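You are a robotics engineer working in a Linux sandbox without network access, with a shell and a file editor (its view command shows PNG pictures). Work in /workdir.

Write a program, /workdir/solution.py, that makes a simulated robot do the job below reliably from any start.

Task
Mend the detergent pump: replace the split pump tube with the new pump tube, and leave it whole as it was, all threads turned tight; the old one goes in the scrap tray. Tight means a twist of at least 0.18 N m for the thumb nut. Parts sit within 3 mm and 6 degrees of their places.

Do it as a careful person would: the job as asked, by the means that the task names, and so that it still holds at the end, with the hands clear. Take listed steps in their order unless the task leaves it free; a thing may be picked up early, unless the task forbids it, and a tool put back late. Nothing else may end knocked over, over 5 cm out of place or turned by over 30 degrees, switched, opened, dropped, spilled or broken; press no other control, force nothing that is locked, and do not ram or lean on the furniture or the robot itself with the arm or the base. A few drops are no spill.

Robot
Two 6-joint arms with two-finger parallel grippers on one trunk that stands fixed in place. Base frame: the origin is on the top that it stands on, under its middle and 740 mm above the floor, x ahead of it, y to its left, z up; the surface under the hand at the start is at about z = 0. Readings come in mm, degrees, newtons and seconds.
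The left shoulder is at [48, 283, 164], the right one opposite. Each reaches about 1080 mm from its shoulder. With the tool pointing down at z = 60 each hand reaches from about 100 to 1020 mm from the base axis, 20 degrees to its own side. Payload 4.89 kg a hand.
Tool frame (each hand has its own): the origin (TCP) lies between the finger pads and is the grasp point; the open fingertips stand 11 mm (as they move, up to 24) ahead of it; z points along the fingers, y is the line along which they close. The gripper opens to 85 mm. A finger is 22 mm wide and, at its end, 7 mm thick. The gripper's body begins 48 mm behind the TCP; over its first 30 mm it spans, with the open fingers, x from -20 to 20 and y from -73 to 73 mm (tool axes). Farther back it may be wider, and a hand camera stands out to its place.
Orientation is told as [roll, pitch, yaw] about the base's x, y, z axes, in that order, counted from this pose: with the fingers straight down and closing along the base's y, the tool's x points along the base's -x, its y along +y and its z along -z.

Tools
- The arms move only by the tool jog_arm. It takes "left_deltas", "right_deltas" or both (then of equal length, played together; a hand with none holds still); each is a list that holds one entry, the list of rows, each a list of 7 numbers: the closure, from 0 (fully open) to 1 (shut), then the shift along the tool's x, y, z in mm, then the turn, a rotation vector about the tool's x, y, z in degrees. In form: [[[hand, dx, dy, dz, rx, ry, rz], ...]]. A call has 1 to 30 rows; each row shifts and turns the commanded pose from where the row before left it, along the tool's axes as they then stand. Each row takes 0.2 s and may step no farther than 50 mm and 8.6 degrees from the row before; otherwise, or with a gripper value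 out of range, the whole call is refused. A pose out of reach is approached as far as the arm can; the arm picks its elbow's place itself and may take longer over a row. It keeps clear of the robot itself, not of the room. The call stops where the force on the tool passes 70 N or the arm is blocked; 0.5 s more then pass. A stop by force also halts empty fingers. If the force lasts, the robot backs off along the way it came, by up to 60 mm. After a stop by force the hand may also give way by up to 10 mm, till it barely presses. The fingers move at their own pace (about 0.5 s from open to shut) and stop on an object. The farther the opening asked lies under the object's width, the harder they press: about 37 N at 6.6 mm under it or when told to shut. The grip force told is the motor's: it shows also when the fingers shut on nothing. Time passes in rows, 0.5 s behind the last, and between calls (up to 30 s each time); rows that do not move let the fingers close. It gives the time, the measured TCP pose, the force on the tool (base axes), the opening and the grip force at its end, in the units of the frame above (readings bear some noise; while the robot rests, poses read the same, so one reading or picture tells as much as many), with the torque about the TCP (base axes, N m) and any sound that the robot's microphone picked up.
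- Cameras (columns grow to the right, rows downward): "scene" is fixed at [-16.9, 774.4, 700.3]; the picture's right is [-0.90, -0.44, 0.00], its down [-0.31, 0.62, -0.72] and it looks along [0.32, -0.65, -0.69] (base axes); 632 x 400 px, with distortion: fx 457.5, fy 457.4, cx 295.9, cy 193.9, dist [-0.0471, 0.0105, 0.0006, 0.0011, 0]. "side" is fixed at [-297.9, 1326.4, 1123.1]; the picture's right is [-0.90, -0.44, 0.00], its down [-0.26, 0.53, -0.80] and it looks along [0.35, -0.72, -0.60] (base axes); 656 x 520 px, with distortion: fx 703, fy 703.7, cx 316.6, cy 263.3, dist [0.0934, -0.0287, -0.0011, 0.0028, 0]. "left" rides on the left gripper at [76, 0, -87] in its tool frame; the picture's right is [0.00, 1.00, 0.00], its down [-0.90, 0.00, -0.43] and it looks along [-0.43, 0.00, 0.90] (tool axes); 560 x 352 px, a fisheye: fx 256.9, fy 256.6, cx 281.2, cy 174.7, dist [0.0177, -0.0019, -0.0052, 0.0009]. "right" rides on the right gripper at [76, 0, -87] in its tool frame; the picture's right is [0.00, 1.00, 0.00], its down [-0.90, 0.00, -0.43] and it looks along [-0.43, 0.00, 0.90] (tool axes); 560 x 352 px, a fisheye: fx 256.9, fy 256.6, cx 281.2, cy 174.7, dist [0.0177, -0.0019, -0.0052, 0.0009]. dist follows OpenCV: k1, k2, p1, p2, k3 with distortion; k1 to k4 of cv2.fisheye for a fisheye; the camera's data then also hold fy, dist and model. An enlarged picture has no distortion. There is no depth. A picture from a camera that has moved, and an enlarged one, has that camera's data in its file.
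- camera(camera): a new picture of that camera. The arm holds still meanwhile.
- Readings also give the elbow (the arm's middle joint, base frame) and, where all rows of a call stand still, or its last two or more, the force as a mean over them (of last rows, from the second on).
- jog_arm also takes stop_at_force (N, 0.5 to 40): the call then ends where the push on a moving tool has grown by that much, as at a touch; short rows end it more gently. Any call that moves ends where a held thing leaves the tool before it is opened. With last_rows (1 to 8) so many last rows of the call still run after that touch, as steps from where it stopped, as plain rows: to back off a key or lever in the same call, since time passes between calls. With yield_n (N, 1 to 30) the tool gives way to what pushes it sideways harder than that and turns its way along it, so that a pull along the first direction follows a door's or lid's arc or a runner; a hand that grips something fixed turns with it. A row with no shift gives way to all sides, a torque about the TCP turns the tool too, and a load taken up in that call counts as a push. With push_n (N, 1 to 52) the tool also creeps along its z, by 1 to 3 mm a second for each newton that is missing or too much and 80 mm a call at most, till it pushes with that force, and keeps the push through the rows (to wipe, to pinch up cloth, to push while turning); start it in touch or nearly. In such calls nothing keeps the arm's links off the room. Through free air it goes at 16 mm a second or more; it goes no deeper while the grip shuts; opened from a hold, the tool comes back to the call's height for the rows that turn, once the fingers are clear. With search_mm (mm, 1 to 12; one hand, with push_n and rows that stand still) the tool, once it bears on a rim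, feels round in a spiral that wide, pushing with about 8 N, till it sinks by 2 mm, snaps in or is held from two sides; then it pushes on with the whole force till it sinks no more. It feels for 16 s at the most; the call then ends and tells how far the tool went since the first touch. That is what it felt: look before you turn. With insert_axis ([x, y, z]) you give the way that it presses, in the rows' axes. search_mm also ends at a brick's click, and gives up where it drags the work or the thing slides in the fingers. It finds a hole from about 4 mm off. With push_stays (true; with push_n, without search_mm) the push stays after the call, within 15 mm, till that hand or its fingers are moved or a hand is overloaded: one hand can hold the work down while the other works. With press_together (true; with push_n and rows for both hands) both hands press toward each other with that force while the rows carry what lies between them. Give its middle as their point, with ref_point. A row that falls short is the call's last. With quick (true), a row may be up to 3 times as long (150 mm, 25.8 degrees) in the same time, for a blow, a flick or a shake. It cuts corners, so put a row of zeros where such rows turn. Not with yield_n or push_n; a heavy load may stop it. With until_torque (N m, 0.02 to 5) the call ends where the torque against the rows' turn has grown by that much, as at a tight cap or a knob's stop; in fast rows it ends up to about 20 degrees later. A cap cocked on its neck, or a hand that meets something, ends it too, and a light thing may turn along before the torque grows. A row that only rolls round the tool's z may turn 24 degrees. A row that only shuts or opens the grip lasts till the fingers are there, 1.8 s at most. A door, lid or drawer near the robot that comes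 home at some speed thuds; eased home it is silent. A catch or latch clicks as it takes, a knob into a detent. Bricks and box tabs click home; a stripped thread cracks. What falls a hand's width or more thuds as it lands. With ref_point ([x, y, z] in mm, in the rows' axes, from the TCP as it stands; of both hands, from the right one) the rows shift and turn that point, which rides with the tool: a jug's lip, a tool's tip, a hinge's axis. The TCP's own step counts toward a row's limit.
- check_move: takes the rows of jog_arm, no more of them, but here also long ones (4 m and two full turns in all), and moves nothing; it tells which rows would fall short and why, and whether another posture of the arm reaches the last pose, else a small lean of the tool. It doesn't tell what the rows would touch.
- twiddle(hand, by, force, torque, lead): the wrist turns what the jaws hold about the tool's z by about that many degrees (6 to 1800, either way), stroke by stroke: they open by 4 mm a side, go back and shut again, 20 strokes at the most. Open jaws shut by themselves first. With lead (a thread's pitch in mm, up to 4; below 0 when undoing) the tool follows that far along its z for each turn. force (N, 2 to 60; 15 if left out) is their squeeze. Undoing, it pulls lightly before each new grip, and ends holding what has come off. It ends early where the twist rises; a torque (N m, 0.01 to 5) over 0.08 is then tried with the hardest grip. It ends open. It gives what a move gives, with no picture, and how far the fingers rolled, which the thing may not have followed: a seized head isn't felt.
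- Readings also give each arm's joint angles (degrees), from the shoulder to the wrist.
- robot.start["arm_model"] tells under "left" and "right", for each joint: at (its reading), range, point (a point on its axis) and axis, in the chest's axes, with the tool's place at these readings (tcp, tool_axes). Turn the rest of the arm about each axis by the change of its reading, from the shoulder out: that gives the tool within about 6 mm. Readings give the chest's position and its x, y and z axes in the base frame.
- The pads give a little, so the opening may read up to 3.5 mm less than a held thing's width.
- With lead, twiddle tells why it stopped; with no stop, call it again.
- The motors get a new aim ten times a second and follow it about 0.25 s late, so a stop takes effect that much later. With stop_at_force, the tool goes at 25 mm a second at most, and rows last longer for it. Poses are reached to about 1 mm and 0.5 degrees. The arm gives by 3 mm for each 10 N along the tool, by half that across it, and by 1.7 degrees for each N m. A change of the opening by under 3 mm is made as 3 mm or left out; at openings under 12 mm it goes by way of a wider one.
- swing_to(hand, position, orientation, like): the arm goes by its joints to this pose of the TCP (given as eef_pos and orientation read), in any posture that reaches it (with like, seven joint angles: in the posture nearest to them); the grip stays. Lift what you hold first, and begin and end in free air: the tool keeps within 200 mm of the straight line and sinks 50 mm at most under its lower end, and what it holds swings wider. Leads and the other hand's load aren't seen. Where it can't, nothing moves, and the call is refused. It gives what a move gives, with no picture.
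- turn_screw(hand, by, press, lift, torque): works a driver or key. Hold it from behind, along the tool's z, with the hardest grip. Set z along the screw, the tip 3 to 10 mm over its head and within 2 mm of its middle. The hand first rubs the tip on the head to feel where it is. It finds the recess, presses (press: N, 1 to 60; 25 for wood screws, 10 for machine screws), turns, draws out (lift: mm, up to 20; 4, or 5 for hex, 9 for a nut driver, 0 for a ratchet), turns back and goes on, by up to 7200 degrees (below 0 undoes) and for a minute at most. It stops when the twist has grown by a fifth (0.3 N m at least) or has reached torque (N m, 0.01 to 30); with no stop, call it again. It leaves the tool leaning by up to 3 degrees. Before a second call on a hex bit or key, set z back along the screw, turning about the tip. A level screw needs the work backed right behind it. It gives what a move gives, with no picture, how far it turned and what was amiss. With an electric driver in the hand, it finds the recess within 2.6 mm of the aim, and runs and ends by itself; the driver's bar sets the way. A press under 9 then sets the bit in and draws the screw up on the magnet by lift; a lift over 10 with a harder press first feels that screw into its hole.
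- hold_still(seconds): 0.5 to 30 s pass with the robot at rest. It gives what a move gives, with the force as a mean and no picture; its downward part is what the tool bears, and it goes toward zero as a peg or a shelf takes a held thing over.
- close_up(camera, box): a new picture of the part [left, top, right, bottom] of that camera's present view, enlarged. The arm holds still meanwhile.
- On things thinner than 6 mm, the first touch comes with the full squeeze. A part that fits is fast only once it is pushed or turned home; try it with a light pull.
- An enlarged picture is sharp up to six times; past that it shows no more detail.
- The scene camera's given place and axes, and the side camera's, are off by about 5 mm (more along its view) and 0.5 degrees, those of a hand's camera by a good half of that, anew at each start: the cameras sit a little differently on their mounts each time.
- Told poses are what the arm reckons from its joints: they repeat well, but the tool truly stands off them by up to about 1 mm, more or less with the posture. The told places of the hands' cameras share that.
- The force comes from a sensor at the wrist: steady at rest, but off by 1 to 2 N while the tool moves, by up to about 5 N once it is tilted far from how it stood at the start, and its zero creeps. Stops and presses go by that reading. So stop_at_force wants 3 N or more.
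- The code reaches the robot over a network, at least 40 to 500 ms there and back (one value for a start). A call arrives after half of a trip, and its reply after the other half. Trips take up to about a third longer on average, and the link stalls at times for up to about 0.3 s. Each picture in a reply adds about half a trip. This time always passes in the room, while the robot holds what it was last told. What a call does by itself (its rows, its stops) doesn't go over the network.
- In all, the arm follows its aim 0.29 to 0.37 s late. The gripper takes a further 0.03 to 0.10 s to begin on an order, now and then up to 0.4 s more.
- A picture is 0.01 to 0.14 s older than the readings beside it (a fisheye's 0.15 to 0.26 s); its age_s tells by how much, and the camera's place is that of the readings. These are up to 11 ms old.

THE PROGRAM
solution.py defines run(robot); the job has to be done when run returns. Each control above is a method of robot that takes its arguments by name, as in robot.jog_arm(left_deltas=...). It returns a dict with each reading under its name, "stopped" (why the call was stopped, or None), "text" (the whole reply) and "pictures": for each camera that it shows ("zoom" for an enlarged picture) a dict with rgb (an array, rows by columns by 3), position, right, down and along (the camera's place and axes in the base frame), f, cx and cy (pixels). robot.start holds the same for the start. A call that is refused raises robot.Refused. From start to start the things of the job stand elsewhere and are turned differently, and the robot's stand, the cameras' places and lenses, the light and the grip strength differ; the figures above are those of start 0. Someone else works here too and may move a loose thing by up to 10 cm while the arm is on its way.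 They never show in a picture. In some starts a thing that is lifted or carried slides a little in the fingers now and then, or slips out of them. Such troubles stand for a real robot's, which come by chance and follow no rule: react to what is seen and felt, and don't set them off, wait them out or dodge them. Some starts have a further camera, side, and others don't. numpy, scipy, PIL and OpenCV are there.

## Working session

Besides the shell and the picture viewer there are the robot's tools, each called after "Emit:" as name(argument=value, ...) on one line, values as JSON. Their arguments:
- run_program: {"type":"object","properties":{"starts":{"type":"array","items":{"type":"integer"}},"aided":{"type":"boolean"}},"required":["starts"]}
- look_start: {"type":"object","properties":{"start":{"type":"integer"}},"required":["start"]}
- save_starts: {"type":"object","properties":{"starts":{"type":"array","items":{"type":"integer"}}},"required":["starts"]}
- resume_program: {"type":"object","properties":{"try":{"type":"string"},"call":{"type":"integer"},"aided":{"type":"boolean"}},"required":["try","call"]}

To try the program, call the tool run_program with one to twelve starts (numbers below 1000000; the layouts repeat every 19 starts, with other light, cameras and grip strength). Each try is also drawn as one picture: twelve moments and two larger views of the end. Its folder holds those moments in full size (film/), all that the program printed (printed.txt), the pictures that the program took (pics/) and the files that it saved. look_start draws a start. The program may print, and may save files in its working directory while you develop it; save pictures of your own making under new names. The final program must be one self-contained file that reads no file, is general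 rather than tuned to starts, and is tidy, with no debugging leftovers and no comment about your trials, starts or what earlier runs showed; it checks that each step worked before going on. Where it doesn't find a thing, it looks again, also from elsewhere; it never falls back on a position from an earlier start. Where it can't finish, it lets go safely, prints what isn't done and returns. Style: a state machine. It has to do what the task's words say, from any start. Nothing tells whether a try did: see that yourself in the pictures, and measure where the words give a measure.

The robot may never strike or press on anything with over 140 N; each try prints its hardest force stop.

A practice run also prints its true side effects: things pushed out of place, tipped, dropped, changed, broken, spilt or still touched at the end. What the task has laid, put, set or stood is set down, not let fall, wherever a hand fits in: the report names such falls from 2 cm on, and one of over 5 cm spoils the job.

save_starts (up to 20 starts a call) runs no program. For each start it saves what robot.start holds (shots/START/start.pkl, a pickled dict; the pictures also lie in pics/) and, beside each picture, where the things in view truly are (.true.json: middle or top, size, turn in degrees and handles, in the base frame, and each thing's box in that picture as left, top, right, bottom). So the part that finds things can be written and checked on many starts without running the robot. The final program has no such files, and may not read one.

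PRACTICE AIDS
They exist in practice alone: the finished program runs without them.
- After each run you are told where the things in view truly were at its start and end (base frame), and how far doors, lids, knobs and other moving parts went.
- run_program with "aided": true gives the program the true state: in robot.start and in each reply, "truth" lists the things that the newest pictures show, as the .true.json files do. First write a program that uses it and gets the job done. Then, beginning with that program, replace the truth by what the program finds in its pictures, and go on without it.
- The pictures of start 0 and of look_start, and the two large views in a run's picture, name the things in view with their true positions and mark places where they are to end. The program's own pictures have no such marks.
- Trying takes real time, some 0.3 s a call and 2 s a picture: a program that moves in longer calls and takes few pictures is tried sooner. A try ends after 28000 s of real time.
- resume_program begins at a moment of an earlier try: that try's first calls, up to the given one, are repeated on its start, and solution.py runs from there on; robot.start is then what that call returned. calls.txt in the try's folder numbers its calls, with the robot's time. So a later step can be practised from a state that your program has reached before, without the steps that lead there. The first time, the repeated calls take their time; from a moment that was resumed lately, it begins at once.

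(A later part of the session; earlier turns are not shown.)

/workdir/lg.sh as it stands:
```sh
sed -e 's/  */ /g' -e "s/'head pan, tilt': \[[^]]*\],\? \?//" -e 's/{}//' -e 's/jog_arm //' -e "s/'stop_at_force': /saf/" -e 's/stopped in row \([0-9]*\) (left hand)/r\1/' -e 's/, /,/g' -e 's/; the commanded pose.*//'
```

Emit:
run_program(starts=[69,70,71,72,73,74,75,76,77,78,79,80], aided=true)

```text
start 69: the program ran to its end; ended at 1378 s after 440 calls; force stops 0; side effects: none; picture: runs/022_start69/film.png
truly, at the start (base frame, mm): pump body middle [291.0, 10.0, 53.0], turned -67.0 degrees; new pump tube middle [258.0, 414.0, 24.0], turned 1.0 degrees; pump rotor middle [304.0, 16.0, 73.0], turned -67.0 degrees; pump cover middle [304.0, 16.0, 100.0], turned -67.0 degrees; thumb nut middle [284.0, 63.0, 103.0], turned -67.0 degrees; thumb nut middle [325.0, -32.0, 103.0], turned -67.0 degrees; split pump tube middle [283.0, 6.0, 74.0], turned -67.0 degrees; scrap top [383.0, -222.0, 4.0], turned -61.0 degrees; pump leaflet middle [590.0, 137.0, 133.0], turned -99.0 degrees; scrap tray middle [383.0, -222.0, 15.0], turned -61.0 degrees
truly, at the end (base frame, mm): pump body middle [287.0, 10.0, 53.0], turned -67.0 degrees; new pump tube middle [280.0, 6.0, 74.0], turned -67.0 degrees; pump rotor middle [301.0, 16.0, 73.0], turned -67.0 degrees; pump cover middle [302.0, 15.0, 100.0], turned -67.0 degrees; thumb nut middle [281.0, 64.0, 103.0], turned -93.0 degrees; thumb nut middle [322.0, -32.0, 103.0], turned -105.0 degrees; split pump tube middle [375.0, -226.0, 20.0], turned -61.0 degrees; scrap top [383.0, -222.0, 4.0], turned -61.0 degrees; pump leaflet middle [590.0, 137.0, 133.0], turned -99.0 degrees; spares board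 middle [328.0, 392.0, 4.0], turned -86.0 degrees; scrap tray middle [383.0, -222.0, 15.0], turned -61.0 degrees
Trouble in take (new tube): it has moved

start 70: the program ran to its end; ended at 1344 s after 415 calls; force stops 0; side effects: none; picture: runs/022_start70/film.png
truly, at the start (base frame, mm): pump body middle [313.0, 8.0, 53.0], turned -111.0 degrees; new pump tube middle [265.0, 389.0, 24.0], turned -45.0 degrees; pump rotor middle [327.0, 3.0, 73.0], turned -111.0 degrees; pump cover middle [327.0, 3.0, 100.0], turned -111.0 degrees; thumb nut middle [346.0, 51.0, 103.0], turned -111.0 degrees; thumb nut middle [308.0, -46.0, 103.0], turned -111.0 degrees; split pump tube middle [305.0, 11.0, 74.0], turned -111.0 degrees; scrap top [318.0, -188.0, 4.0], turned -80.0 degrees; pump leaflet middle [592.0, 149.0, 133.0], turned -92.0 degrees; scrap tray middle [318.0, -188.0, 15.0], turned -80.0 degrees; spares board middle [331.0, 340.0, 4.0], turned -102.0 degrees
truly, at the end (base frame, mm): pump body middle [310.0, 10.0, 53.0], turned -112.0 degrees; new pump tube middle [302.0, 13.0, 74.0], turned -112.0 degrees; pump rotor middle [324.0, 5.0, 73.0], turned -112.0 degrees; pump cover middle [325.0, 3.0, 100.0], turned -112.0 degrees; thumb nut middle [343.0, 53.0, 103.0], turned -148.0 degrees; thumb nut middle [305.0, -44.0, 103.0], turned -157.0 degrees; split pump tube middle [309.0, -188.0, 20.0], turned -80.0 degrees; scrap top [318.0, -188.0, 4.0], turned -80.0 degrees; pump leaflet middle [592.0, 149.0, 133.0], turned -92.0 degrees; spares board middle [331.0, 340.0, 4.0], turned -102.0 degrees; scrap tray middle [318.0, -188.0, 15.0], turned -80.0 degrees

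start 71: the program ran to its end; ended at 1434 s after 472 calls; force stops 0; side effects: none; picture: runs/022_start71/film.png
truly, at the start (base frame, mm): pump body middle [248.0, -12.0, 53.0], turned -122.0 degrees; new pump tube middle [291.0, 364.0, 24.0], turned 6.0 degrees; pump rotor middle [261.0, -20.0, 73.0], turned -122.0 degrees; pump cover middle [261.0, -20.0, 100.0], turned -122.0 degrees; thumb nut middle [289.0, 24.0, 103.0], turned -122.0 degrees; thumb nut middle [233.0, -64.0, 103.0], turned -122.0 degrees; split pump tube middle [241.0, -8.0, 74.0], turned -122.0 degrees; scrap top [398.0, -242.0, 4.0], turned -120.0 degrees; pump leaflet middle [591.0, 133.0, 133.0], turned -92.0 degrees; spares board middle [323.0, 346.0, 4.0], turned -102.0 degrees; scrap tray middle [398.0, -242.0, 15.0], turned -120.0 degrees
truly, at the end (base frame, mm): pump body middle [246.0, -11.0, 53.0], turned -122.0 degrees; new pump tube middle [238.0, -6.0, 74.0], turned -122.0 degrees; pump rotor middle [258.0, -19.0, 73.0], turned -122.0 degrees; pump cover middle [258.0, -19.0, 100.0], turned -122.0 degrees; thumb nut middle [286.0, 25.0, 103.0], turned 164.0 degrees; thumb nut middle [230.0, -63.0, 103.0], turned -146.0 degrees; split pump tube middle [391.0, -237.0, 20.0], turned -120.0 degrees; scrap top [398.0, -242.0, 4.0], turned -120.0 degrees; pump leaflet middle [591.0, 133.0, 133.0], turned -92.0 degrees; spares board middle [323.0, 346.0, 4.0], turned -102.0 degrees
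Trouble in carry (cover): it slipped out of the fingers
Trouble in take (cover): it has moved

start 72: the program ran to its end; ended at 1260 s after 411 calls; force stops 0; side effects: none; picture: runs/022_start72/film.png
truly, at the start (base frame, mm): pump body middle [307.0, 92.0, 53.0], turned -113.0 degrees; new pump tube middle [241.0, 419.0, 24.0], turned -36.0 degrees; pump rotor middle [321.0, 87.0, 73.0], turned -113.0 degrees; pump cover middle [321.0, 87.0, 100.0], turned -113.0 degrees; thumb nut middle [341.0, 135.0, 103.0], turned -113.0 degrees; thumb nut middle [301.0, 39.0, 103.0], turned -113.0 degrees; split pump tube middle [299.0, 96.0, 74.0], turned -113.0 degrees; scrap top [323.0, -205.0, 4.0], turned -65.0 degrees; pump leaflet middle [599.0, 17.0, 133.0], turned -99.0 degrees; scrap tray middle [323.0, -205.0, 15.0], turned -65.0 degrees
truly, at the end (base frame, mm): pump body middle [303.0, 95.0, 53.0], turned -112.0 degrees; new pump tube middle [295.0, 98.0, 74.0], turned -112.0 degrees; pump rotor middle [317.0, 89.0, 73.0], turned -112.0 degrees; pump cover middle [317.0, 88.0, 100.0], turned -112.0 degrees; thumb nut middle [336.0, 137.0, 103.0], turned -114.0 degrees; thumb nut middle [298.0, 41.0, 103.0], turned -135.0 degrees; split pump tube middle [315.0, -208.0, 20.0], turned -65.0 degrees; scrap top [323.0, -205.0, 4.0], turned -65.0 degrees; pump leaflet middle [599.0, 17.0, 133.0], turned -99.0 degrees; spares board middle [326.0, 369.0, 4.0], turned -89.0 degrees; scrap tray middle [323.0, -205.0, 15.0], turned -65.0 degrees

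start 73: the program ran to its end; ended at 1378 s after 406 calls; force stops 0; side effects: none; picture: runs/022_start73/film.png
truly, at the start (base frame, mm): pump body middle [326.0, 71.0, 53.0], turned -103.0 degrees; new pump tube middle [295.0, 368.0, 24.0], turned -173.0 degrees; pump rotor middle [341.0, 67.0, 73.0], turned -103.0 degrees; pump cover middle [341.0, 67.0, 100.0], turned -103.0 degrees; thumb nut middle [353.0, 118.0, 103.0], turned -103.0 degrees; thumb nut middle [329.0, 17.0, 103.0], turned -103.0 degrees; split pump tube middle [318.0, 73.0, 74.0], turned -103.0 degrees; scrap top [341.0, -237.0, 4.0], turned -98.0 degrees; pump leaflet middle [609.0, 71.0, 133.0], turned -92.0 degrees; scrap tray middle [341.0, -237.0, 15.0], turned -98.0 degrees; spares board middle [328.0, 358.0, 4.0], turned -78.0 degrees
truly, at the end (base frame, mm): pump body middle [323.0, 73.0, 53.0], turned -104.0 degrees; new pump tube middle [315.0, 75.0, 74.0], turned -104.0 degrees; pump rotor middle [338.0, 69.0, 73.0], turned -104.0 degrees; pump cover middle [338.0, 68.0, 100.0], turned -105.0 degrees; thumb nut middle [350.0, 120.0, 103.0], turned -28.0 degrees; thumb nut middle [325.0, 19.0, 103.0], turned -128.0 degrees; split pump tube middle [333.0, -236.0, 20.0], turned -98.0 degrees; scrap top [341.0, -237.0, 4.0], turned -98.0 degrees; pump leaflet middle [609.0, 71.0, 133.0], turned -92.0 degrees; spares board middle [328.0, 358.0, 4.0], turned -78.0 degrees

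start 74: the program ran to its end; ended at 1243 s after 403 calls; force stops 0; side effects: none; picture: runs/022_start74/film.png
truly, at the start (base frame, mm): pump body middle [293.0, 140.0, 53.0], turned -107.0 degrees; new pump tube middle [329.0, 449.0, 22.0], turned -155.0 degrees; pump rotor middle [308.0, 135.0, 73.0], turned -107.0 degrees; pump cover middle [308.0, 135.0, 100.0], turned -107.0 degrees; thumb nut middle [323.0, 185.0, 103.0], turned -107.0 degrees; thumb nut middle [293.0, 86.0, 103.0], turned -107.0 degrees; split pump tube middle [285.0, 142.0, 74.0], turned -107.0 degrees; scrap top [339.0, -195.0, 4.0], turned -68.0 degrees; pump leaflet middle [597.0, 102.0, 133.0], turned -87.0 degrees; scrap tray middle [339.0, -195.0, 15.0], turned -68.0 degrees; spares board middle [326.0, 355.0, 4.0], turned -88.0 degrees
truly, at the end (base frame, mm): pump body middle [289.0, 142.0, 53.0], turned -106.0 degrees; new pump tube middle [281.0, 144.0, 74.0], turned -106.0 degrees; pump rotor middle [303.0, 138.0, 73.0], turned -106.0 degrees; pump cover middle [304.0, 136.0, 100.0], turned -106.0 degrees; thumb nut middle [318.0, 188.0, 103.0], turned -52.0 degrees; thumb nut middle [289.0, 87.0, 103.0], turned -147.0 degrees; split pump tube middle [330.0, -198.0, 20.0], turned -67.0 degrees; scrap top [339.0, -195.0, 4.0], turned -68.0 degrees; pump leaflet middle [597.0, 102.0, 133.0], turned -87.0 degrees; spares board middle [326.0, 355.0, 4.0], turned -88.0 degrees; scrap tray middle [339.0, -195.0, 15.0], turned -68.0 degrees

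start 75: the program ran to its end; ended at 1264 s after 420 calls; force stops 0; side effects: none; picture: runs/022_start75/film.png
truly, at the start (base frame, mm): pump body middle [298.0, 0.0, 53.0], turned -104.0 degrees; new pump tube middle [209.0, 411.0, 24.0], turned -17.0 degrees; pump rotor middle [313.0, -4.0, 73.0], turned -104.0 degrees; pump cover middle [313.0, -4.0, 100.0], turned -104.0 degrees; thumb nut middle [325.0, 47.0, 103.0], turned -104.0 degrees; thumb nut middle [300.0, -54.0, 103.0], turned -104.0 degrees; split pump tube middle [290.0, 2.0, 74.0], turned -104.0 degrees; scrap top [354.0, -198.0, 4.0], turned -96.0 degrees; pump leaflet middle [538.0, 146.0, 133.0], turned -84.0 degrees; scrap tray middle [354.0, -198.0, 15.0], turned -96.0 degrees; spares board middle [284.0, 338.0, 4.0], turned -85.0 degrees
truly, at the end (base frame, mm): pump body middle [295.0, 3.0, 53.0], turned -102.0 degrees; new pump tube middle [287.0, 4.0, 74.0], turned -102.0 degrees; pump rotor middle [310.0, 0.0, 73.0], turned -102.0 degrees; pump cover middle [310.0, -1.0, 100.0], turned -102.0 degrees; thumb nut middle [321.0, 50.0, 103.0], turned -122.0 degrees; thumb nut middle [299.0, -51.0, 103.0], turned -173.0 degrees; split pump tube middle [346.0, -197.0, 20.0], turned -96.0 degrees; scrap top [354.0, -198.0, 4.0], turned -96.0 degrees; pump leaflet middle [538.0, 146.0, 133.0], turned -84.0 degrees; spares board middle [284.0, 338.0, 4.0], turned -85.0 degrees; scrap tray middle [354.0, -198.0, 15.0], turned -96.0 degrees

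start 76: the program ran to its end; ended at 1322 s after 436 calls; force stops 0; side effects: none; picture: runs/022_start76/film.png
truly, at the start (base frame, mm): pump body middle [334.0, 22.0, 53.0], turned -40.0 degrees; new pump tube middle [286.0, 444.0, 22.0], turned 59.0 degrees; pump rotor middle [344.0, 34.0, 73.0], turned -40.0 degrees; pump cover middle [344.0, 34.0, 100.0], turned -40.0 degrees; thumb nut middle [304.0, 67.0, 103.0], turned -40.0 degrees; thumb nut middle [384.0, 0.0, 103.0], turned -40.0 degrees; split pump tube middle [329.0, 16.0, 74.0], turned -40.0 degrees; scrap top [326.0, -208.0, 4.0], turned -83.0 degrees; pump leaflet middle [599.0, 114.0, 133.0], turned -92.0 degrees; scrap tray middle [326.0, -208.0, 15.0], turned -83.0 degrees; spares board middle [329.0, 355.0, 4.0], turned -82.0 degrees
truly, at the end (base frame, mm): pump body middle [333.0, 24.0, 53.0], turned -41.0 degrees; new pump tube middle [328.0, 18.0, 74.0], turned -41.0 degrees; pump rotor middle [343.0, 36.0, 73.0], turned -40.0 degrees; pump cover middle [343.0, 36.0, 100.0], turned -41.0 degrees; thumb nut middle [303.0, 70.0, 103.0], turned -56.0 degrees; thumb nut middle [382.0, 2.0, 103.0], turned -59.0 degrees; split pump tube middle [318.0, -210.0, 20.0], turned -84.0 degrees; scrap top [326.0, -208.0, 4.0], turned -83.0 degrees; pump leaflet middle [599.0, 114.0, 133.0], turned -92.0 degrees; spares board middle [329.0, 355.0, 4.0], turned -82.0 degrees; scrap tray middle [326.0, -208.0, 15.0], turned -83.0 degrees

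start 77: the program ran to its end; ended at 1239 s after 391 calls; force stops 0; side effects: none; picture: runs/022_start77/film.png
truly, at the start (base frame, mm): pump body middle [340.0, 33.0, 53.0], turned -117.0 degrees; new pump tube middle [320.0, 354.0, 24.0], turned 104.0 degrees; pump rotor middle [354.0, 26.0, 73.0], turned -117.0 degrees; pump cover middle [354.0, 26.0, 100.0], turned -117.0 degrees; thumb nut middle [377.0, 72.0, 103.0], turned -117.0 degrees; thumb nut middle [330.0, -21.0, 103.0], turned -117.0 degrees; split pump tube middle [333.0, 37.0, 74.0], turned -117.0 degrees; scrap top [384.0, -215.0, 4.0], turned -75.0 degrees; pump leaflet middle [593.0, 177.0, 133.0], turned -84.0 degrees; scrap tray middle [384.0, -215.0, 15.0], turned -75.0 degrees; spares board middle [322.0, 329.0, 4.0], turned -81.0 degrees
truly, at the end (base frame, mm): pump body middle [337.0, 34.0, 53.0], turned -116.0 degrees; new pump tube middle [330.0, 38.0, 74.0], turned -116.0 degrees; pump rotor middle [350.0, 28.0, 73.0], turned -116.0 degrees; pump cover middle [351.0, 27.0, 100.0], turned -116.0 degrees; thumb nut middle [373.0, 75.0, 103.0], turned -150.0 degrees; thumb nut middle [328.0, -19.0, 103.0], turned -111.0 degrees; split pump tube middle [377.0, -216.0, 20.0], turned -76.0 degrees; scrap top [384.0, -215.0, 4.0], turned -75.0 degrees; pump leaflet middle [593.0, 177.0, 133.0], turned -84.0 degrees; spares board middle [322.0, 329.0, 4.0], turned -81.0 degrees; scrap tray middle [384.0, -215.0, 15.0], turned -75.0 degrees

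start 78: the program ran to its end; ended at 1165 s after 449 calls; force stops 0; side effects: none; picture: runs/022_start78/film.png
truly, at the start (base frame, mm): pump body middle [328.0, 63.0, 53.0], turned -96.0 degrees; new pump tube middle [315.0, 391.0, 24.0], turned -5.0 degrees; pump rotor middle [343.0, 61.0, 73.0], turned -96.0 degrees; pump cover middle [343.0, 61.0, 100.0], turned -96.0 degrees; thumb nut middle [348.0, 113.0, 103.0], turned -96.0 degrees; thumb nut middle [338.0, 9.0, 103.0], turned -96.0 degrees; split pump tube middle [320.0, 63.0, 74.0], turned -96.0 degrees; scrap top [343.0, -217.0, 4.0], turned -97.0 degrees; pump leaflet middle [575.0, 73.0, 133.0], turned -89.0 degrees; scrap tray middle [343.0, -217.0, 15.0], turned -97.0 degrees; spares board middle [340.0, 341.0, 4.0], turned -86.0 degrees
truly, at the end (base frame, mm): pump body middle [327.0, 64.0, 53.0], turned -95.0 degrees; new pump tube middle [318.0, 65.0, 74.0], turned -95.0 degrees; pump rotor middle [341.0, 63.0, 73.0], turned -95.0 degrees; pump cover middle [125.0, 188.0, 11.0], turned -134.0 degrees; thumb nut middle [353.0, -88.0, 9.0], turned -7.0 degrees; thumb nut middle [384.0, 205.0, 9.0], turned -78.0 degrees; split pump tube middle [335.0, -215.0, 20.0], turned -97.0 degrees; scrap top [343.0, -217.0, 4.0], turned -97.0 degrees; pump leaflet middle [575.0, 73.0, 133.0], turned -89.0 degrees; spares board middle [340.0, 341.0, 4.0], turned -86.0 degrees; scrap tray middle [343.0, -217.0, 15.0], turned -97.0 degrees
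Trouble in take (cover): it is not between the fingers
Trouble in lift (cover): it does not come free
Trouble in lift (cover): it does not come free
Trouble in lift (cover): it does not come free
Trouble in lift (cover): it does not come free
Trouble in lift (cover): it does not come free
Trouble in lift (cover): it does not come free
Trouble in lift (cover): it does not come free
Not done: putting the cover on the pump.
Not done: putting the first thumb nut on the pump.
Not done: putting the second thumb nut on the pump.

start 79: the program ran to its end; ended at 1428 s after 397 calls; force stops 0; side effects: none; picture: runs/022_start79/film.png
truly, at the start (base frame, mm): pump body middle [235.0, 147.0, 53.0], turned -139.0 degrees; new pump tube middle [324.0, 357.0, 24.0], turned 142.0 degrees; pump rotor middle [245.0, 136.0, 73.0], turned -139.0 degrees; pump cover middle [245.0, 136.0, 100.0], turned -139.0 degrees; thumb nut middle [284.0, 170.0, 103.0], turned -139.0 degrees; thumb nut middle [206.0, 102.0, 103.0], turned -139.0 degrees; split pump tube middle [230.0, 154.0, 74.0], turned -139.0 degrees; scrap top [322.0, -148.0, 4.0], turned -112.0 degrees; pump leaflet middle [574.0, 9.0, 133.0], turned -92.0 degrees; spares board middle [320.0, 346.0, 4.0], turned -91.0 degrees; scrap tray middle [322.0, -148.0, 15.0], turned -112.0 degrees
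truly, at the end (base frame, mm): pump body middle [232.0, 152.0, 53.0], turned -143.0 degrees; new pump tube middle [226.0, 158.0, 74.0], turned -142.0 degrees; pump rotor middle [240.0, 140.0, 73.0], turned -143.0 degrees; pump cover middle [241.0, 139.0, 100.0], turned -142.0 degrees; thumb nut middle [282.0, 172.0, 103.0], turned -151.0 degrees; thumb nut middle [200.0, 108.0, 103.0], turned -178.0 degrees; split pump tube middle [330.0, -150.0, 20.0], turned 68.0 degrees; scrap top [322.0, -148.0, 4.0], turned -112.0 degrees; pump leaflet middle [574.0, 9.0, 133.0], turned -92.0 degrees; scrap tray middle [322.0, -148.0, 15.0], turned -112.0 degrees; spares board middle [320.0, 346.0, 4.0], turned -91.0 degrees
Trouble in take (new tube): it has moved

start 80: the program ran to its end; ended at 1333 s after 418 calls; force stops 0; side effects: none; picture: runs/022_start80/film.png
truly, at the start (base frame, mm): pump body middle [359.0, -92.0, 53.0], turned -123.0 degrees; new pump tube middle [281.0, 304.0, 24.0], turned -162.0 degrees; pump rotor middle [372.0, -100.0, 73.0], turned -123.0 degrees; pump cover middle [372.0, -100.0, 100.0], turned -123.0 degrees; thumb nut middle [400.0, -56.0, 103.0], turned -123.0 degrees; thumb nut middle [344.0, -144.0, 103.0], turned -123.0 degrees; split pump tube middle [352.0, -87.0, 74.0], turned -123.0 degrees; scrap top [315.0, -282.0, 4.0], turned -93.0 degrees; pump leaflet middle [583.0, -42.0, 133.0], turned -93.0 degrees; scrap tray middle [315.0, -282.0, 15.0], turned -93.0 degrees
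truly, at the end (base frame, mm): pump body middle [359.0, -90.0, 53.0], turned -122.0 degrees; new pump tube middle [351.0, -86.0, 74.0], turned -122.0 degrees; pump rotor middle [371.0, -98.0, 73.0], turned -122.0 degrees; pump cover middle [372.0, -99.0, 100.0], turned -122.0 degrees; thumb nut middle [399.0, -54.0, 103.0], turned -129.0 degrees; thumb nut middle [344.0, -142.0, 103.0], turned -117.0 degrees; split pump tube middle [307.0, -281.0, 20.0], turned -93.0 degrees; scrap top [315.0, -282.0, 4.0], turned -93.0 degrees; spares board middle [329.0, 253.0, 4.0], turned -90.0 degrees; pump leaflet middle [583.0, -42.0, 133.0], turned -93.0 degrees
```

```bash
cd /workdir && grep -n "STATE\|PRINT" runs/022_start78/log.txt | sed -n 15,90p | awk '{printf "%s | ", $0}'; echo; n=$(grep -n "Trouble in take (cover)" runs/022_start78/log.txt | head -1 | cut -d: -f1); sed -n "$((n-18)),$((n+45))p" runs/022_start78/log.txt | sh lg.sh | cut -c1-230
```

```text
103:STATE carry second thumb nut real 769 | 111:STATE set_aside second thumb nut real 774 | 117:STATE advance second thumb nut real 793 | 118:STATE find cover real 793 | 122:STATE take cover real 800 | 128:STATE lift cover real 811 | 130:STATE carry cover real 815 | 138:STATE set_aside cover real 821 | 144:STATE advance cover real 842 | 145:STATE find rotor real 842 | 149:STATE take rotor real 846 | 162:STATE lift rotor real 868 | 164:STATE carry rotor real 872 | 172:STATE set_aside rotor real 881 | 178:STATE advance rotor real 903 | 179:STATE find split tube real 903 | 183:STATE take split tube real 908 | 196:STATE lift split tube real 931 | 198:STATE carry split tube real 935 | 206:STATE discard split tube real 940 | 216:STATE check_tray split tube real 968 | 223:STATE advance split tube real 977 | 224:STATE find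 new tube real 977 | 230:STATE take new tube real 1000 | 243:STATE lift new tube real 1045 | 245:STATE carry new tube real 1053 | 253:STATE insert new tube real 1061 | 275:STATE check_seat new tube real 1131 | 284:STATE advance new tube real 1157 | 285:STATE find rotor real 1157 | 289:STATE take rotor real 1169 | 296:STATE lift rotor real 1192 | 298:STATE carry rotor real 1196 | 306:STATE insert rotor real 1205 | 328:STATE check_seat rotor real 1248 | 337:STATE advance rotor real 1269 | 338:STATE find cover real 1269 | 342:STATE take cover real 1275 | 349:PRINT Trouble in take (cover): it is not between the fingers | 350:STATE recover cover real 1288 | 354:STATE find cover real 1294 | 388:STATE take cover real 1347 | 401:STATE lift cover real 1383 | 406:PRINT Trouble in lift (cover): it does not come free | 407:STATE recover cover real 1397 | 411:STATE find cover real 1406 | 420:STATE take cover real 1430 | 428:STATE lift cover real 1459 | 433:PRINT Trouble in lift (cover): it does not come free | 434:STATE recover cover real 1473 | 438:STATE find cover real 1481 | 447:STATE take cover real 1502 | 460:STATE lift cover real 1539 | 465:PRINT Trouble in lift (cover): it does not come free | 466:STATE recover cover real 1552 | 470:STATE find cover real 1557 | 479:STATE take cover real 1575 | 489:STATE lift cover real 1597 | 494:PRINT Trouble in lift (cover): it does not come free | 495:STATE recover cover real 1608 | 499:STATE find cover real 1613 | 508:STATE take cover real 1632 | 521:STATE lift cover real 1654 | 526:PRINT Trouble in lift (cover): it does not come free | 527:STATE recover cover real 1661 | 531:STATE find cover real 1665 | 540:STATE take cover real 1681 | 549:STATE lift cover real 1706 | 554:PRINT Trouble in lift (cover): it does not come free | 555:STATE recover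 cover real 1719 | 559:STATE find cover real 1726 | 568:STATE take cover real 1745 | 575:STATE lift cover real 1764 | 580:PRINT Trouble in lift (cover): it does not come free | 581:STATE withdraw cover real 1775 | 584:PRINT Not done: putting the cover on the pump. | 
 FIT pump body STANDING [237] q 0.97 [341.6 63.9 0. -95.7 0. 0. ] moved [-0.3 0.4 0. 0.1 -0. 0. ] ERR [-0.4 1.2 -0.5 -0.7] tilt 0
 #238 t 786.4 [306.5,46.1,197.7] [-0.1,0.2,-135.3] F [-0.3,-0.2,0.1] M [0.04,-0.05,-0.01] w 85.1 0.1 J6 -96.0 
 #240 close_up {'camera': 'left','box': [154,0,400,245]}
 #241 t 794.4 [338.8,89.9,197.5] [0.4,-0.1,64.5] F [-0.4,-0.6,0.2] M [0.07,-0.07,-0.02] w 85.1 0.1 J6 96.3 
 #243 close_up {'camera': 'left','box': [158,1,383,226]}
 FIT pump rotor SEATED [237,240,243] q 0.88 [341.2 64. 58. -95.5 -0. -0. ] moved [-0.1 -0.3 -0. 0.2 0. -0. ] ERR [ 0.2 1. -0.5 -0.5] tilt 0
STATE advance rotor real 1269
STATE find cover real 1269
 #244 t 800.0 [174.5,117.2,154.7] [0.0,-0.3,-44.5] F [-0.1,-0.6,-0.2] M [0.08,0.0,-0.01] w 85.1 0.2 J6 0.4 
 #246 close_up {'camera': 'left','box': [193,33,365,205]}
 FIT pump cover STANDING [246] q 0.97 [ 158.5 134.8 0. -134.9 -0. -0. ] moved [-0.6 -1. 0. 0.1 0. 0. ] ERR [-0.5 1.8 0. 0.1] tilt 0
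STATE take cover real 1275
 #248 t 804.1 [158.9,134.9,155.1] [0.0,-0.3,-45.0] F [-0.5,-0.6,-0.3] M [0.07,-0.07,-0.01] w 36.5 0.0 J6 -0.4 
 #249 {saf8} t 808.7 [158.8,134.8,70.1] [0.0,-0.3,-45.0] F [-0.7,-0.3,0.4] M [0.04,-0.1,0.0] w 36.5 0.0 J6 -0.4 
 #251 close_up {'camera': 'left','box': [154,57,398,301]}
 FIT pump cover STANDING [251] q 0.93 [ 158.5 134.6 0. -135. 0. -0. ] moved [ 0.1 0.1 0. -0.1 -0. 0. ] ERR [-0.5 1.6 0. 0. ] tilt 0
 #252 {saf6} t 813.0 [159.3,134.4,30.2] [0.0,-0.3,-45.0] F [-0.2,-0.4,0.4] M [0.06,-0.03,-0.01] w 36.5 0.0 J6 -0.4 
 #253 t 814.3 [159.3,134.5,30.2] [0.0,-0.3,-45.0] F [-0.2,-0.5,0.4] M [0.07,-0.03,-0.01] w 0.0 31.3 J6 -0.4 
PRINT Trouble in take (cover): it is not between the fingers
STATE recover cover real 1288
 #254 t 815.7 [159.3,134.5,30.2] [0.0,-0.3,-45.0] F [-0.2,-0.6,0.3] M [0.09,-0.02,-0.01] w 8.0 0.2 J6 -0.4 
 #255 {saf12} t 818.7 [158.9,134.8,65.6] [0.0,-0.3,-45.0] F [-0.4,-1.0,-0.3] M [0.14,-0.06,-0.01] w 8.0 0.1 J6 -0.4 
 #256 t 820.8 [158.8,134.8,154.8] [-0.3,0.0,-45.0] F [-0.9,-0.3,-0.5] M [0.06,-0.13,-0.01] w 8.0 0.1 J6 -0.7 
STATE find cover real 1294
 #257 t 824.2 [349.5,48.6,198.5] [0.1,-0.1,-35.7] F [-0.2,-0.2,0.4] M [0.02,-0.02,-0.02] w 85.1 0.0 J6 -0.2 
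 #259 close_up {'camera': 'left','box': [154,0,394,239]}
 FIT pump body STANDING [259] q 0.97 [341.6 63.5 0. -95.6 0. 0. ] moved [ 0.3 0.1 0. 0. -0. 0. ] ERR [-0.3 0.8 -0.5 -0.6] tilt 0
 #260 t 828.2 [174.3,117.8,155.1] [-0.1,-0.2,-44.4] F [0.1,-0.7,0.2] M [0.1,0.01,0.0] w 85.1 0.0 J6 0.4 
 #262 close_up {'camera': 'left','box': [194,33,366,205]}
 FIT pump cover STANDING [262] q 0.08 [ 165.9 141.9 0. -136.4 0. -0. ] moved [-10.4 0.1 0. -1.4 -0. 0. ] ERR [ 41.9 -41.1 0. -1.4] tilt 0
 #263 t 832.6 [290.7,223.9,320.8] [0.4,22.0,0.1] F [-1.5,-0.7,-0.6] M [0.1,-0.19,-0.05] w 85.1 0.0 J6 10.1 
 #264 camera {'camera': 'left'}
 #265 t 835.4 [289.4,144.9,319.8] [-0.1,22.1,-0.2] F [-0.8,-0.4,-0.2] M [0.08,-0.11,-0.04] w 85.1 0.1 J6 20.5 
 #266 camera {'camera': 'left'}
 #267 t 838.2 [290.1,72.7,320.0] [-0.1,22.1,-0.1] F [-0.9,-1.0,0.1] M [0.16,-0.13,-0.06] w 85.1 0.1 J6 28.7 
 #268 camera {'camera': 'left'}
 FIT pump cover ANYHOW [264,266,268] q 0.77 [122.3 183.8 0.3 45.3 -0.4 1.4] moved [-1.4 0.2 0.3 3.3 0.6 1.3] ERR [ -1.7 0.8 0.3 -179.7] tilt 0
 FIT pump cover ANYHOW [264,266,268] q 0.00 [306. 67.1 0. 84. 0. 0. ] moved [0. 0. 0. 0. 0. 0.] ERR [ 182. -115.9 0. -141. ] tilt 0
 FIT pump cover ANYHOW [264,266,268] q 0.67 [304.5 55.2 -0.2 84.4 0.3 0.5] moved [ 3.2 -0.7 -0.2 0.4 0.5 -0.2] ERR [ 180.5 -127.8 -0.2 -140.6] tilt 0
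 FIT pump cover ANYHOW [264,266,268] q 0.36 [302.1 30.7 -1.4 84.7 3.5 -1.7] moved [ 3.7 -0.8 -1.4 0.7 -1.4 -3.7] ERR [ 178.1 -152.3 -1.4 -140.3] tilt 0
 FIT pump cover ANYHOW [264,266,268] q 0.68 [302.7 68.1 56. 84.7 -4.7 -7.2] moved [ 1.2 -1.7 0. 0.7 -7.7 3.9] ERR [ 178.7 -114.9 56. -140.3] tilt 0
 FIT pump cover ANYHOW [264,266,268] q 0.26 [136.6 181.2 47.8 44.2 2.7 -16.4] moved [ -1.8 4.3 -8.2 -3.8 -10.4 -12.9] ERR [ 12.6 -1.8 47.8 179.2] tilt 0
 FIT pump cover ANYHOW [264,266,268] q 0.65 [322.1 41.7 52.8 174.3 -3.4 -0.6] moved [-6.4 2.2 -3.2 0.3 3.3 1. ] ERR [ 198.1 -141.3 52.8 -50.7] tilt 0
 FIT pump cover ANYHOW [264,266,268] q 0.26 [268.2 47.6 56.8 176.2 2.2 -4.1] moved [-2.5 1.8 0.8 2.2 -2.6 3.9] ERR [ 144.2 -135.4 56.8 -48.8] tilt 0
 FIT pump cover ANYHOW [264,266,268] q 0.19 [143.8 178.8 72.9 48.6 -1.8 -14.7] moved [ 0.1 2.7 -2.1 -5.4 -13. -7.2] ERR [ 19.8 -4.2 72.9 -176.4] tilt 0
 FIT pump cover ANYHOW [264,266,268] q 0.59 [302.4 68.1 62.1 84.7 -0.8 -10.1] moved [ -1.4 -1.6 -12.9 0.7 -10.1 -0.2] ERR [ 178.4 -114.9 62.1 -140.3] tilt 0
 FIT pump cover ANYHOW [264,266,268] q 0.56 [321.9 44.4 64.7 174.8 1.7 -6.3] moved [ -6. -0.5 -10.3 0.8 -2.3 6.1] ERR [ 197.9 -138.6 64.7 -50.2] tilt 0
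 FIT pump cover ANYHOW [264,266,268] q 0.18 [144.3 184.4 73.2 40.6 0.5 -18.6] moved [-10.1 -1.3 -1.8 -1.4 -12.1 -14.2] ERR [ 20.3 1.4 73.2 175.6] tilt 0
 FIT pump cover ANYHOW [264,266,268] q 0.15 [150.9 176. 93. 48.3 1.6 -12.7] moved [-0.4 2.8 -1. -5.7 -9.3 -8.7] ERR [ 26.9 -7. 93. -176.7] tilt 0
 FIT pump cover ANYHOW [264,266,268] q 0.17 [156.4 190.9 92.1 46.5 -12.7 -7.4] moved [ 1.1 -3. -1.9 -1.5 -14. 4.5] ERR [ 32.4 7.9 92.1 -178.5] tilt 0
 FIT pump cover ANYHOW [264,266,268] q 0.32 [299. 294.6 98.3 3.9 7.6 -0.1] moved [-4.1 3. 4.3 -2.1 7.6 -0.9] ERR [175. 111.6 98.3 138.9] tilt 0
 FIT pump cover ANYHOW [264,266,268] q 0.32 [301.3 71.9 88.6 84. 8.5 -14.8] moved [ -1.6 -5.8 -5.4 6. -12.7 -11.4] ERR [ 177.3 -111.1 88.6 -141. ] tilt 0
 #269 t 844.1 [100.6,130.6,154.7] [0.0,22.0,-74.9] F [-0.4,-0.1,0.1] M [0.02,-0.06,-0.01] w 85.1 0.1 J6 -14.0 
 #271 close_up {'camera': 'left','box': [223,66,398,242]}
 #272 t 847.4 [168.1,149.7,154.6] [0.2,22.1,-75.2] F [-0.2,-0.1,0.1] M [0.0,-0.03,0.0] w 85.1 0.0 J6 -24.1 
 #274 close_up {'camera': 'left','box': [156,66,332,241]}
 FIT pump cover ANYHOW [271,274] q 0.91 [ 124. 184.3 0.9 -134.9 0.2 0.1] moved [-1.5 0.9 0.7 -0.2 0.5 1.4] ERR [0. 1.3 0.9 0.1] tilt 0
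STATE take cover real 1347
 #276 t 852.9 [130.8,177.7,155.5] [0.1,33.3,-44.8] F [-0.7,-1.3,-0.3] M [0.2,-0.08,-0.1] w 35.8 0.2 J6 -1.6 
 #277 {saf8} t 857.7 [130.7,178.3,69.8] [0.1,33.3,-44.9] F [-0.5,-1.1,-0.1] M [0.16,-0.07,-0.09] w 35.8 0.1 J6 -1.7 
 #279 close_up {'camera': 'left','box': [168,115,384,330]}
 FIT pump cover STANDING [279] q 0.99 [ 124. 183.8 0.9 -134.9 0.2 0.1] moved [ 0.3 0.3 -0. 0. 0. -0. ] ERR [-0. 0.8 0.9 0.1] tilt 0
 #280 t 860.4 [129.7,177.9,69.9] [0.1,33.3,-44.9] F [-0.1,-0.9,-0.3] M [0.16,-0.01,-0.05] w 35.8 0.0 J6 -1.5 
 #281 t 862.0 [130.0,177.0,69.9] [0.1,33.3,-44.9] F [-0.4,-0.7,0.0] M [0.12,-0.06,-0.05] w 35.8 0.1 J6 -1.5 
```

View /workdir/runs/022_start78/film.png

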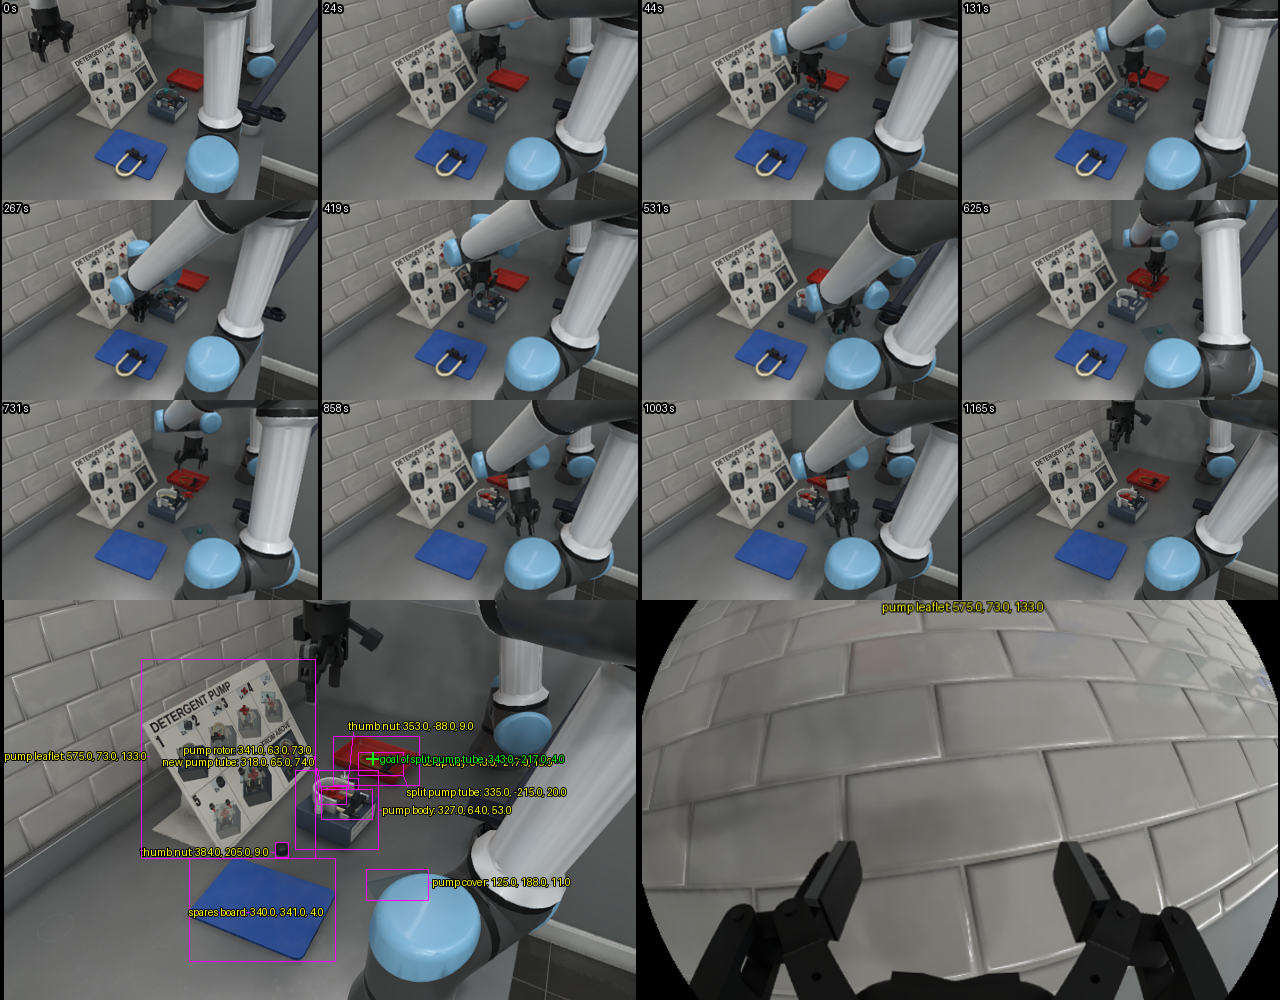

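```bash
cd /workdir && sed -n "394,410p;424,437p" runs/022_start78/log.txt | cut -c1-420 | sed -e "s/'head pan, tilt': \[[^]]*\],\? \?//"
```

```text
  #281 jog_arm  t 862.0 [130.0, 177.0, 69.9] [0.1, 33.3, -44.9] F [-0.4, -0.7, 0.0] M [0.12, -0.06, -0.05] w 35.8 0.1 J6 -1.5  
  #282 jog_arm  t 863.6 [130.0, 177.0, 69.9] [0.1, 33.3, -44.9] F [-0.4, -0.9, -0.1] M [0.14, -0.05, -0.07] w 35.8 0.1 J6 -1.5  
  #283 jog_arm  t 865.2 [130.5, 178.3, 69.8] [0.1, 33.3, -44.9] F [-0.6, -1.0, -0.4] M [0.17, -0.08, -0.07] w 35.8 0.0 J6 -1.7  
  #284 jog_arm  t 866.8 [130.1, 177.1, 69.7] [0.1, 33.3, -44.9] F [-0.2, -0.5, -0.4] M [0.11, -0.03, -0.03] w 35.8 0.0 J6 -1.5  
  #285 jog_arm  t 868.4 [130.1, 177.1, 69.7] [0.1, 33.3, -44.9] F [-0.3, -0.6, -0.2] M [0.12, -0.05, -0.05] w 35.8 0.1 J6 -1.5  
  #286 jog_arm {'stop_at_force': 6} t 872.1 [129.8, 177.8, 30.1] [0.0, 33.3, -44.9] F [-0.9, -0.6, 0.4] M [0.16, -0.09, -0.09] w 35.8 0.0 J6 -1.6 STOP stopped in row 12 (left hand): the force on the tool changed by as much as was asked; the commanded pose now lies on the row's line, as far along as the tool got 
  #287 jog_arm  t 873.5 [130.5, 177.4, 31.2] [0.0, 33.3, -44.9] F [-0.5, -0.8, 3.7] M [0.09, -0.1, -0.15] w 19.8 41.8 J6 -1.6  
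STATE lift cover real 1383
  #288 jog_arm {'stop_at_force': 9} t 875.9 [130.4, 177.8, 51.5] [0.0, 33.3, -44.9] F [-0.5, -0.6, -1.0] M [0.12, -0.07, -0.06] w 19.8 41.7 J6 -1.6  
  #289 jog_arm {'stop_at_force': 12} t 878.3 [130.1, 177.6, 32.1] [0.0, 33.3, -44.9] F [-0.7, -0.7, -0.7] M [0.11, -0.12, -0.07] w 19.8 40.9 J6 -1.6  
  #290 jog_arm  t 879.8 [130.2, 177.6, 32.1] [0.0, 33.3, -44.9] F [-0.9, -0.5, -0.3] M [0.11, -0.11, -0.06] w 33.6 0.0 J6 -1.6  
  #291 jog_arm  t 882.0 [130.7, 177.5, 154.5] [0.0, 33.2, -44.9] F [-0.6, -0.5, -0.5] M [0.11, -0.07, -0.06] w 33.6 0.0 J6 -1.6  
PRINT Trouble in lift (cover): it does not come free
STATE recover cover real 1397
  #292 jog_arm  t 883.5 [130.7, 177.5, 154.4] [0.0, 33.3, -44.9] F [-0.5, -0.3, -0.5] M [0.1, -0.05, -0.05] w 41.6 0.1 J6 -1.6  
  #293 jog_arm {'stop_at_force': 12} t 886.5 [130.3, 177.4, 190.0] [0.0, 33.3, -44.9] F [-0.4, -0.7, -0.4] M [0.13, -0.05, -0.06] w 41.6 0.0 J6 -1.6  
  #294 jog_arm  t 888.1 [130.4, 177.4, 189.9] [0.0, 33.3, -44.9] F [-0.2, -0.8, -0.6] M [0.16, -0.02, -0.05] w 41.6 0.0 J6 -1.6  
 FIT pump cover STANDING [308] q 0.99 [ 124.3  184.1    0.6 -134.3    0.2   -0. ] moved [ 0.7  0.2  0.   0.  -0.  -0. ] ERR [-0.7  1.1  0.6 -0.3] tilt 0
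  #309 jog_arm  t 911.7 [130.6, 177.8, 68.4] [0.2, 33.4, -44.1] F [-0.5, -0.9, 0.0] M [0.14, -0.08, -0.06] w 35.8 0.2 J6 -1.2  
  #310 jog_arm {'stop_at_force': 6} t 915.3 [131.0, 177.2, 29.7] [0.1, 33.4, -44.1] F [-0.1, -0.8, 1.2] M [0.13, -0.03, -0.06] w 35.8 0.1 J6 -1.2 STOP stopped in row 11 (left hand): the force on the tool changed by as much as was asked; the commanded pose now lies on the row's line, as far along as the tool got 
  #311 jog_arm  t 916.7 [131.5, 176.9, 31.0] [0.1, 33.4, -44.2] F [0.5, -1.2, 3.7] M [0.05, 0.07, -0.08] w 19.8 42.1 J6 -1.2  
STATE lift cover real 1459
  #312 jog_arm {'stop_at_force': 9} t 919.1 [131.0, 177.7, 51.9] [0.1, 33.4, -44.1] F [-0.5, -0.2, -1.1] M [0.09, -0.07, -0.04] w 19.8 42.5 J6 -1.2  
  #313 jog_arm {'stop_at_force': 12} t 921.5 [130.8, 177.7, 31.6] [0.1, 33.4, -44.1] F [-1.3, -1.3, -0.2] M [0.15, -0.21, -0.13] w 19.8 41.7 J6 -1.2  
  #314 jog_arm  t 922.9 [130.9, 177.7, 31.6] [0.1, 33.4, -44.1] F [-1.4, -0.8, 0.3] M [0.12, -0.2, -0.11] w 33.6 0.0 J6 -1.2  
  #315 jog_arm  t 925.1 [130.4, 177.4, 155.1] [0.1, 33.4, -44.1] F [-0.2, -1.1, -1.2] M [0.22, 0.02, -0.07] w 33.6 0.1 J6 -1.1  
PRINT Trouble in lift (cover): it does not come free
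STATE recover cover real 1473
  #316 jog_arm  t 926.5 [130.4, 177.5, 155.0] [0.1, 33.4, -44.1] F [-0.2, -1.2, -0.9] M [0.23, 0.0, -0.07] w 41.6 0.0 J6 -1.1  
  #317 jog_arm {'stop_at_force': 12} t 929.5 [130.7, 177.2, 189.5] [0.1, 33.4, -44.1] F [-0.8, -0.7, -0.8] M [0.17, -0.07, -0.08] w 41.6 0.1 J6 -1.1  
  #318 jog_arm  t 931.1 [130.7, 177.2, 189.4] [0.1, 33.4, -44.1] F [-0.6, -1.1, -0.7] M [0.2, -0.06, -0.1] w 41.6 0.1 J6 -1.1  
```

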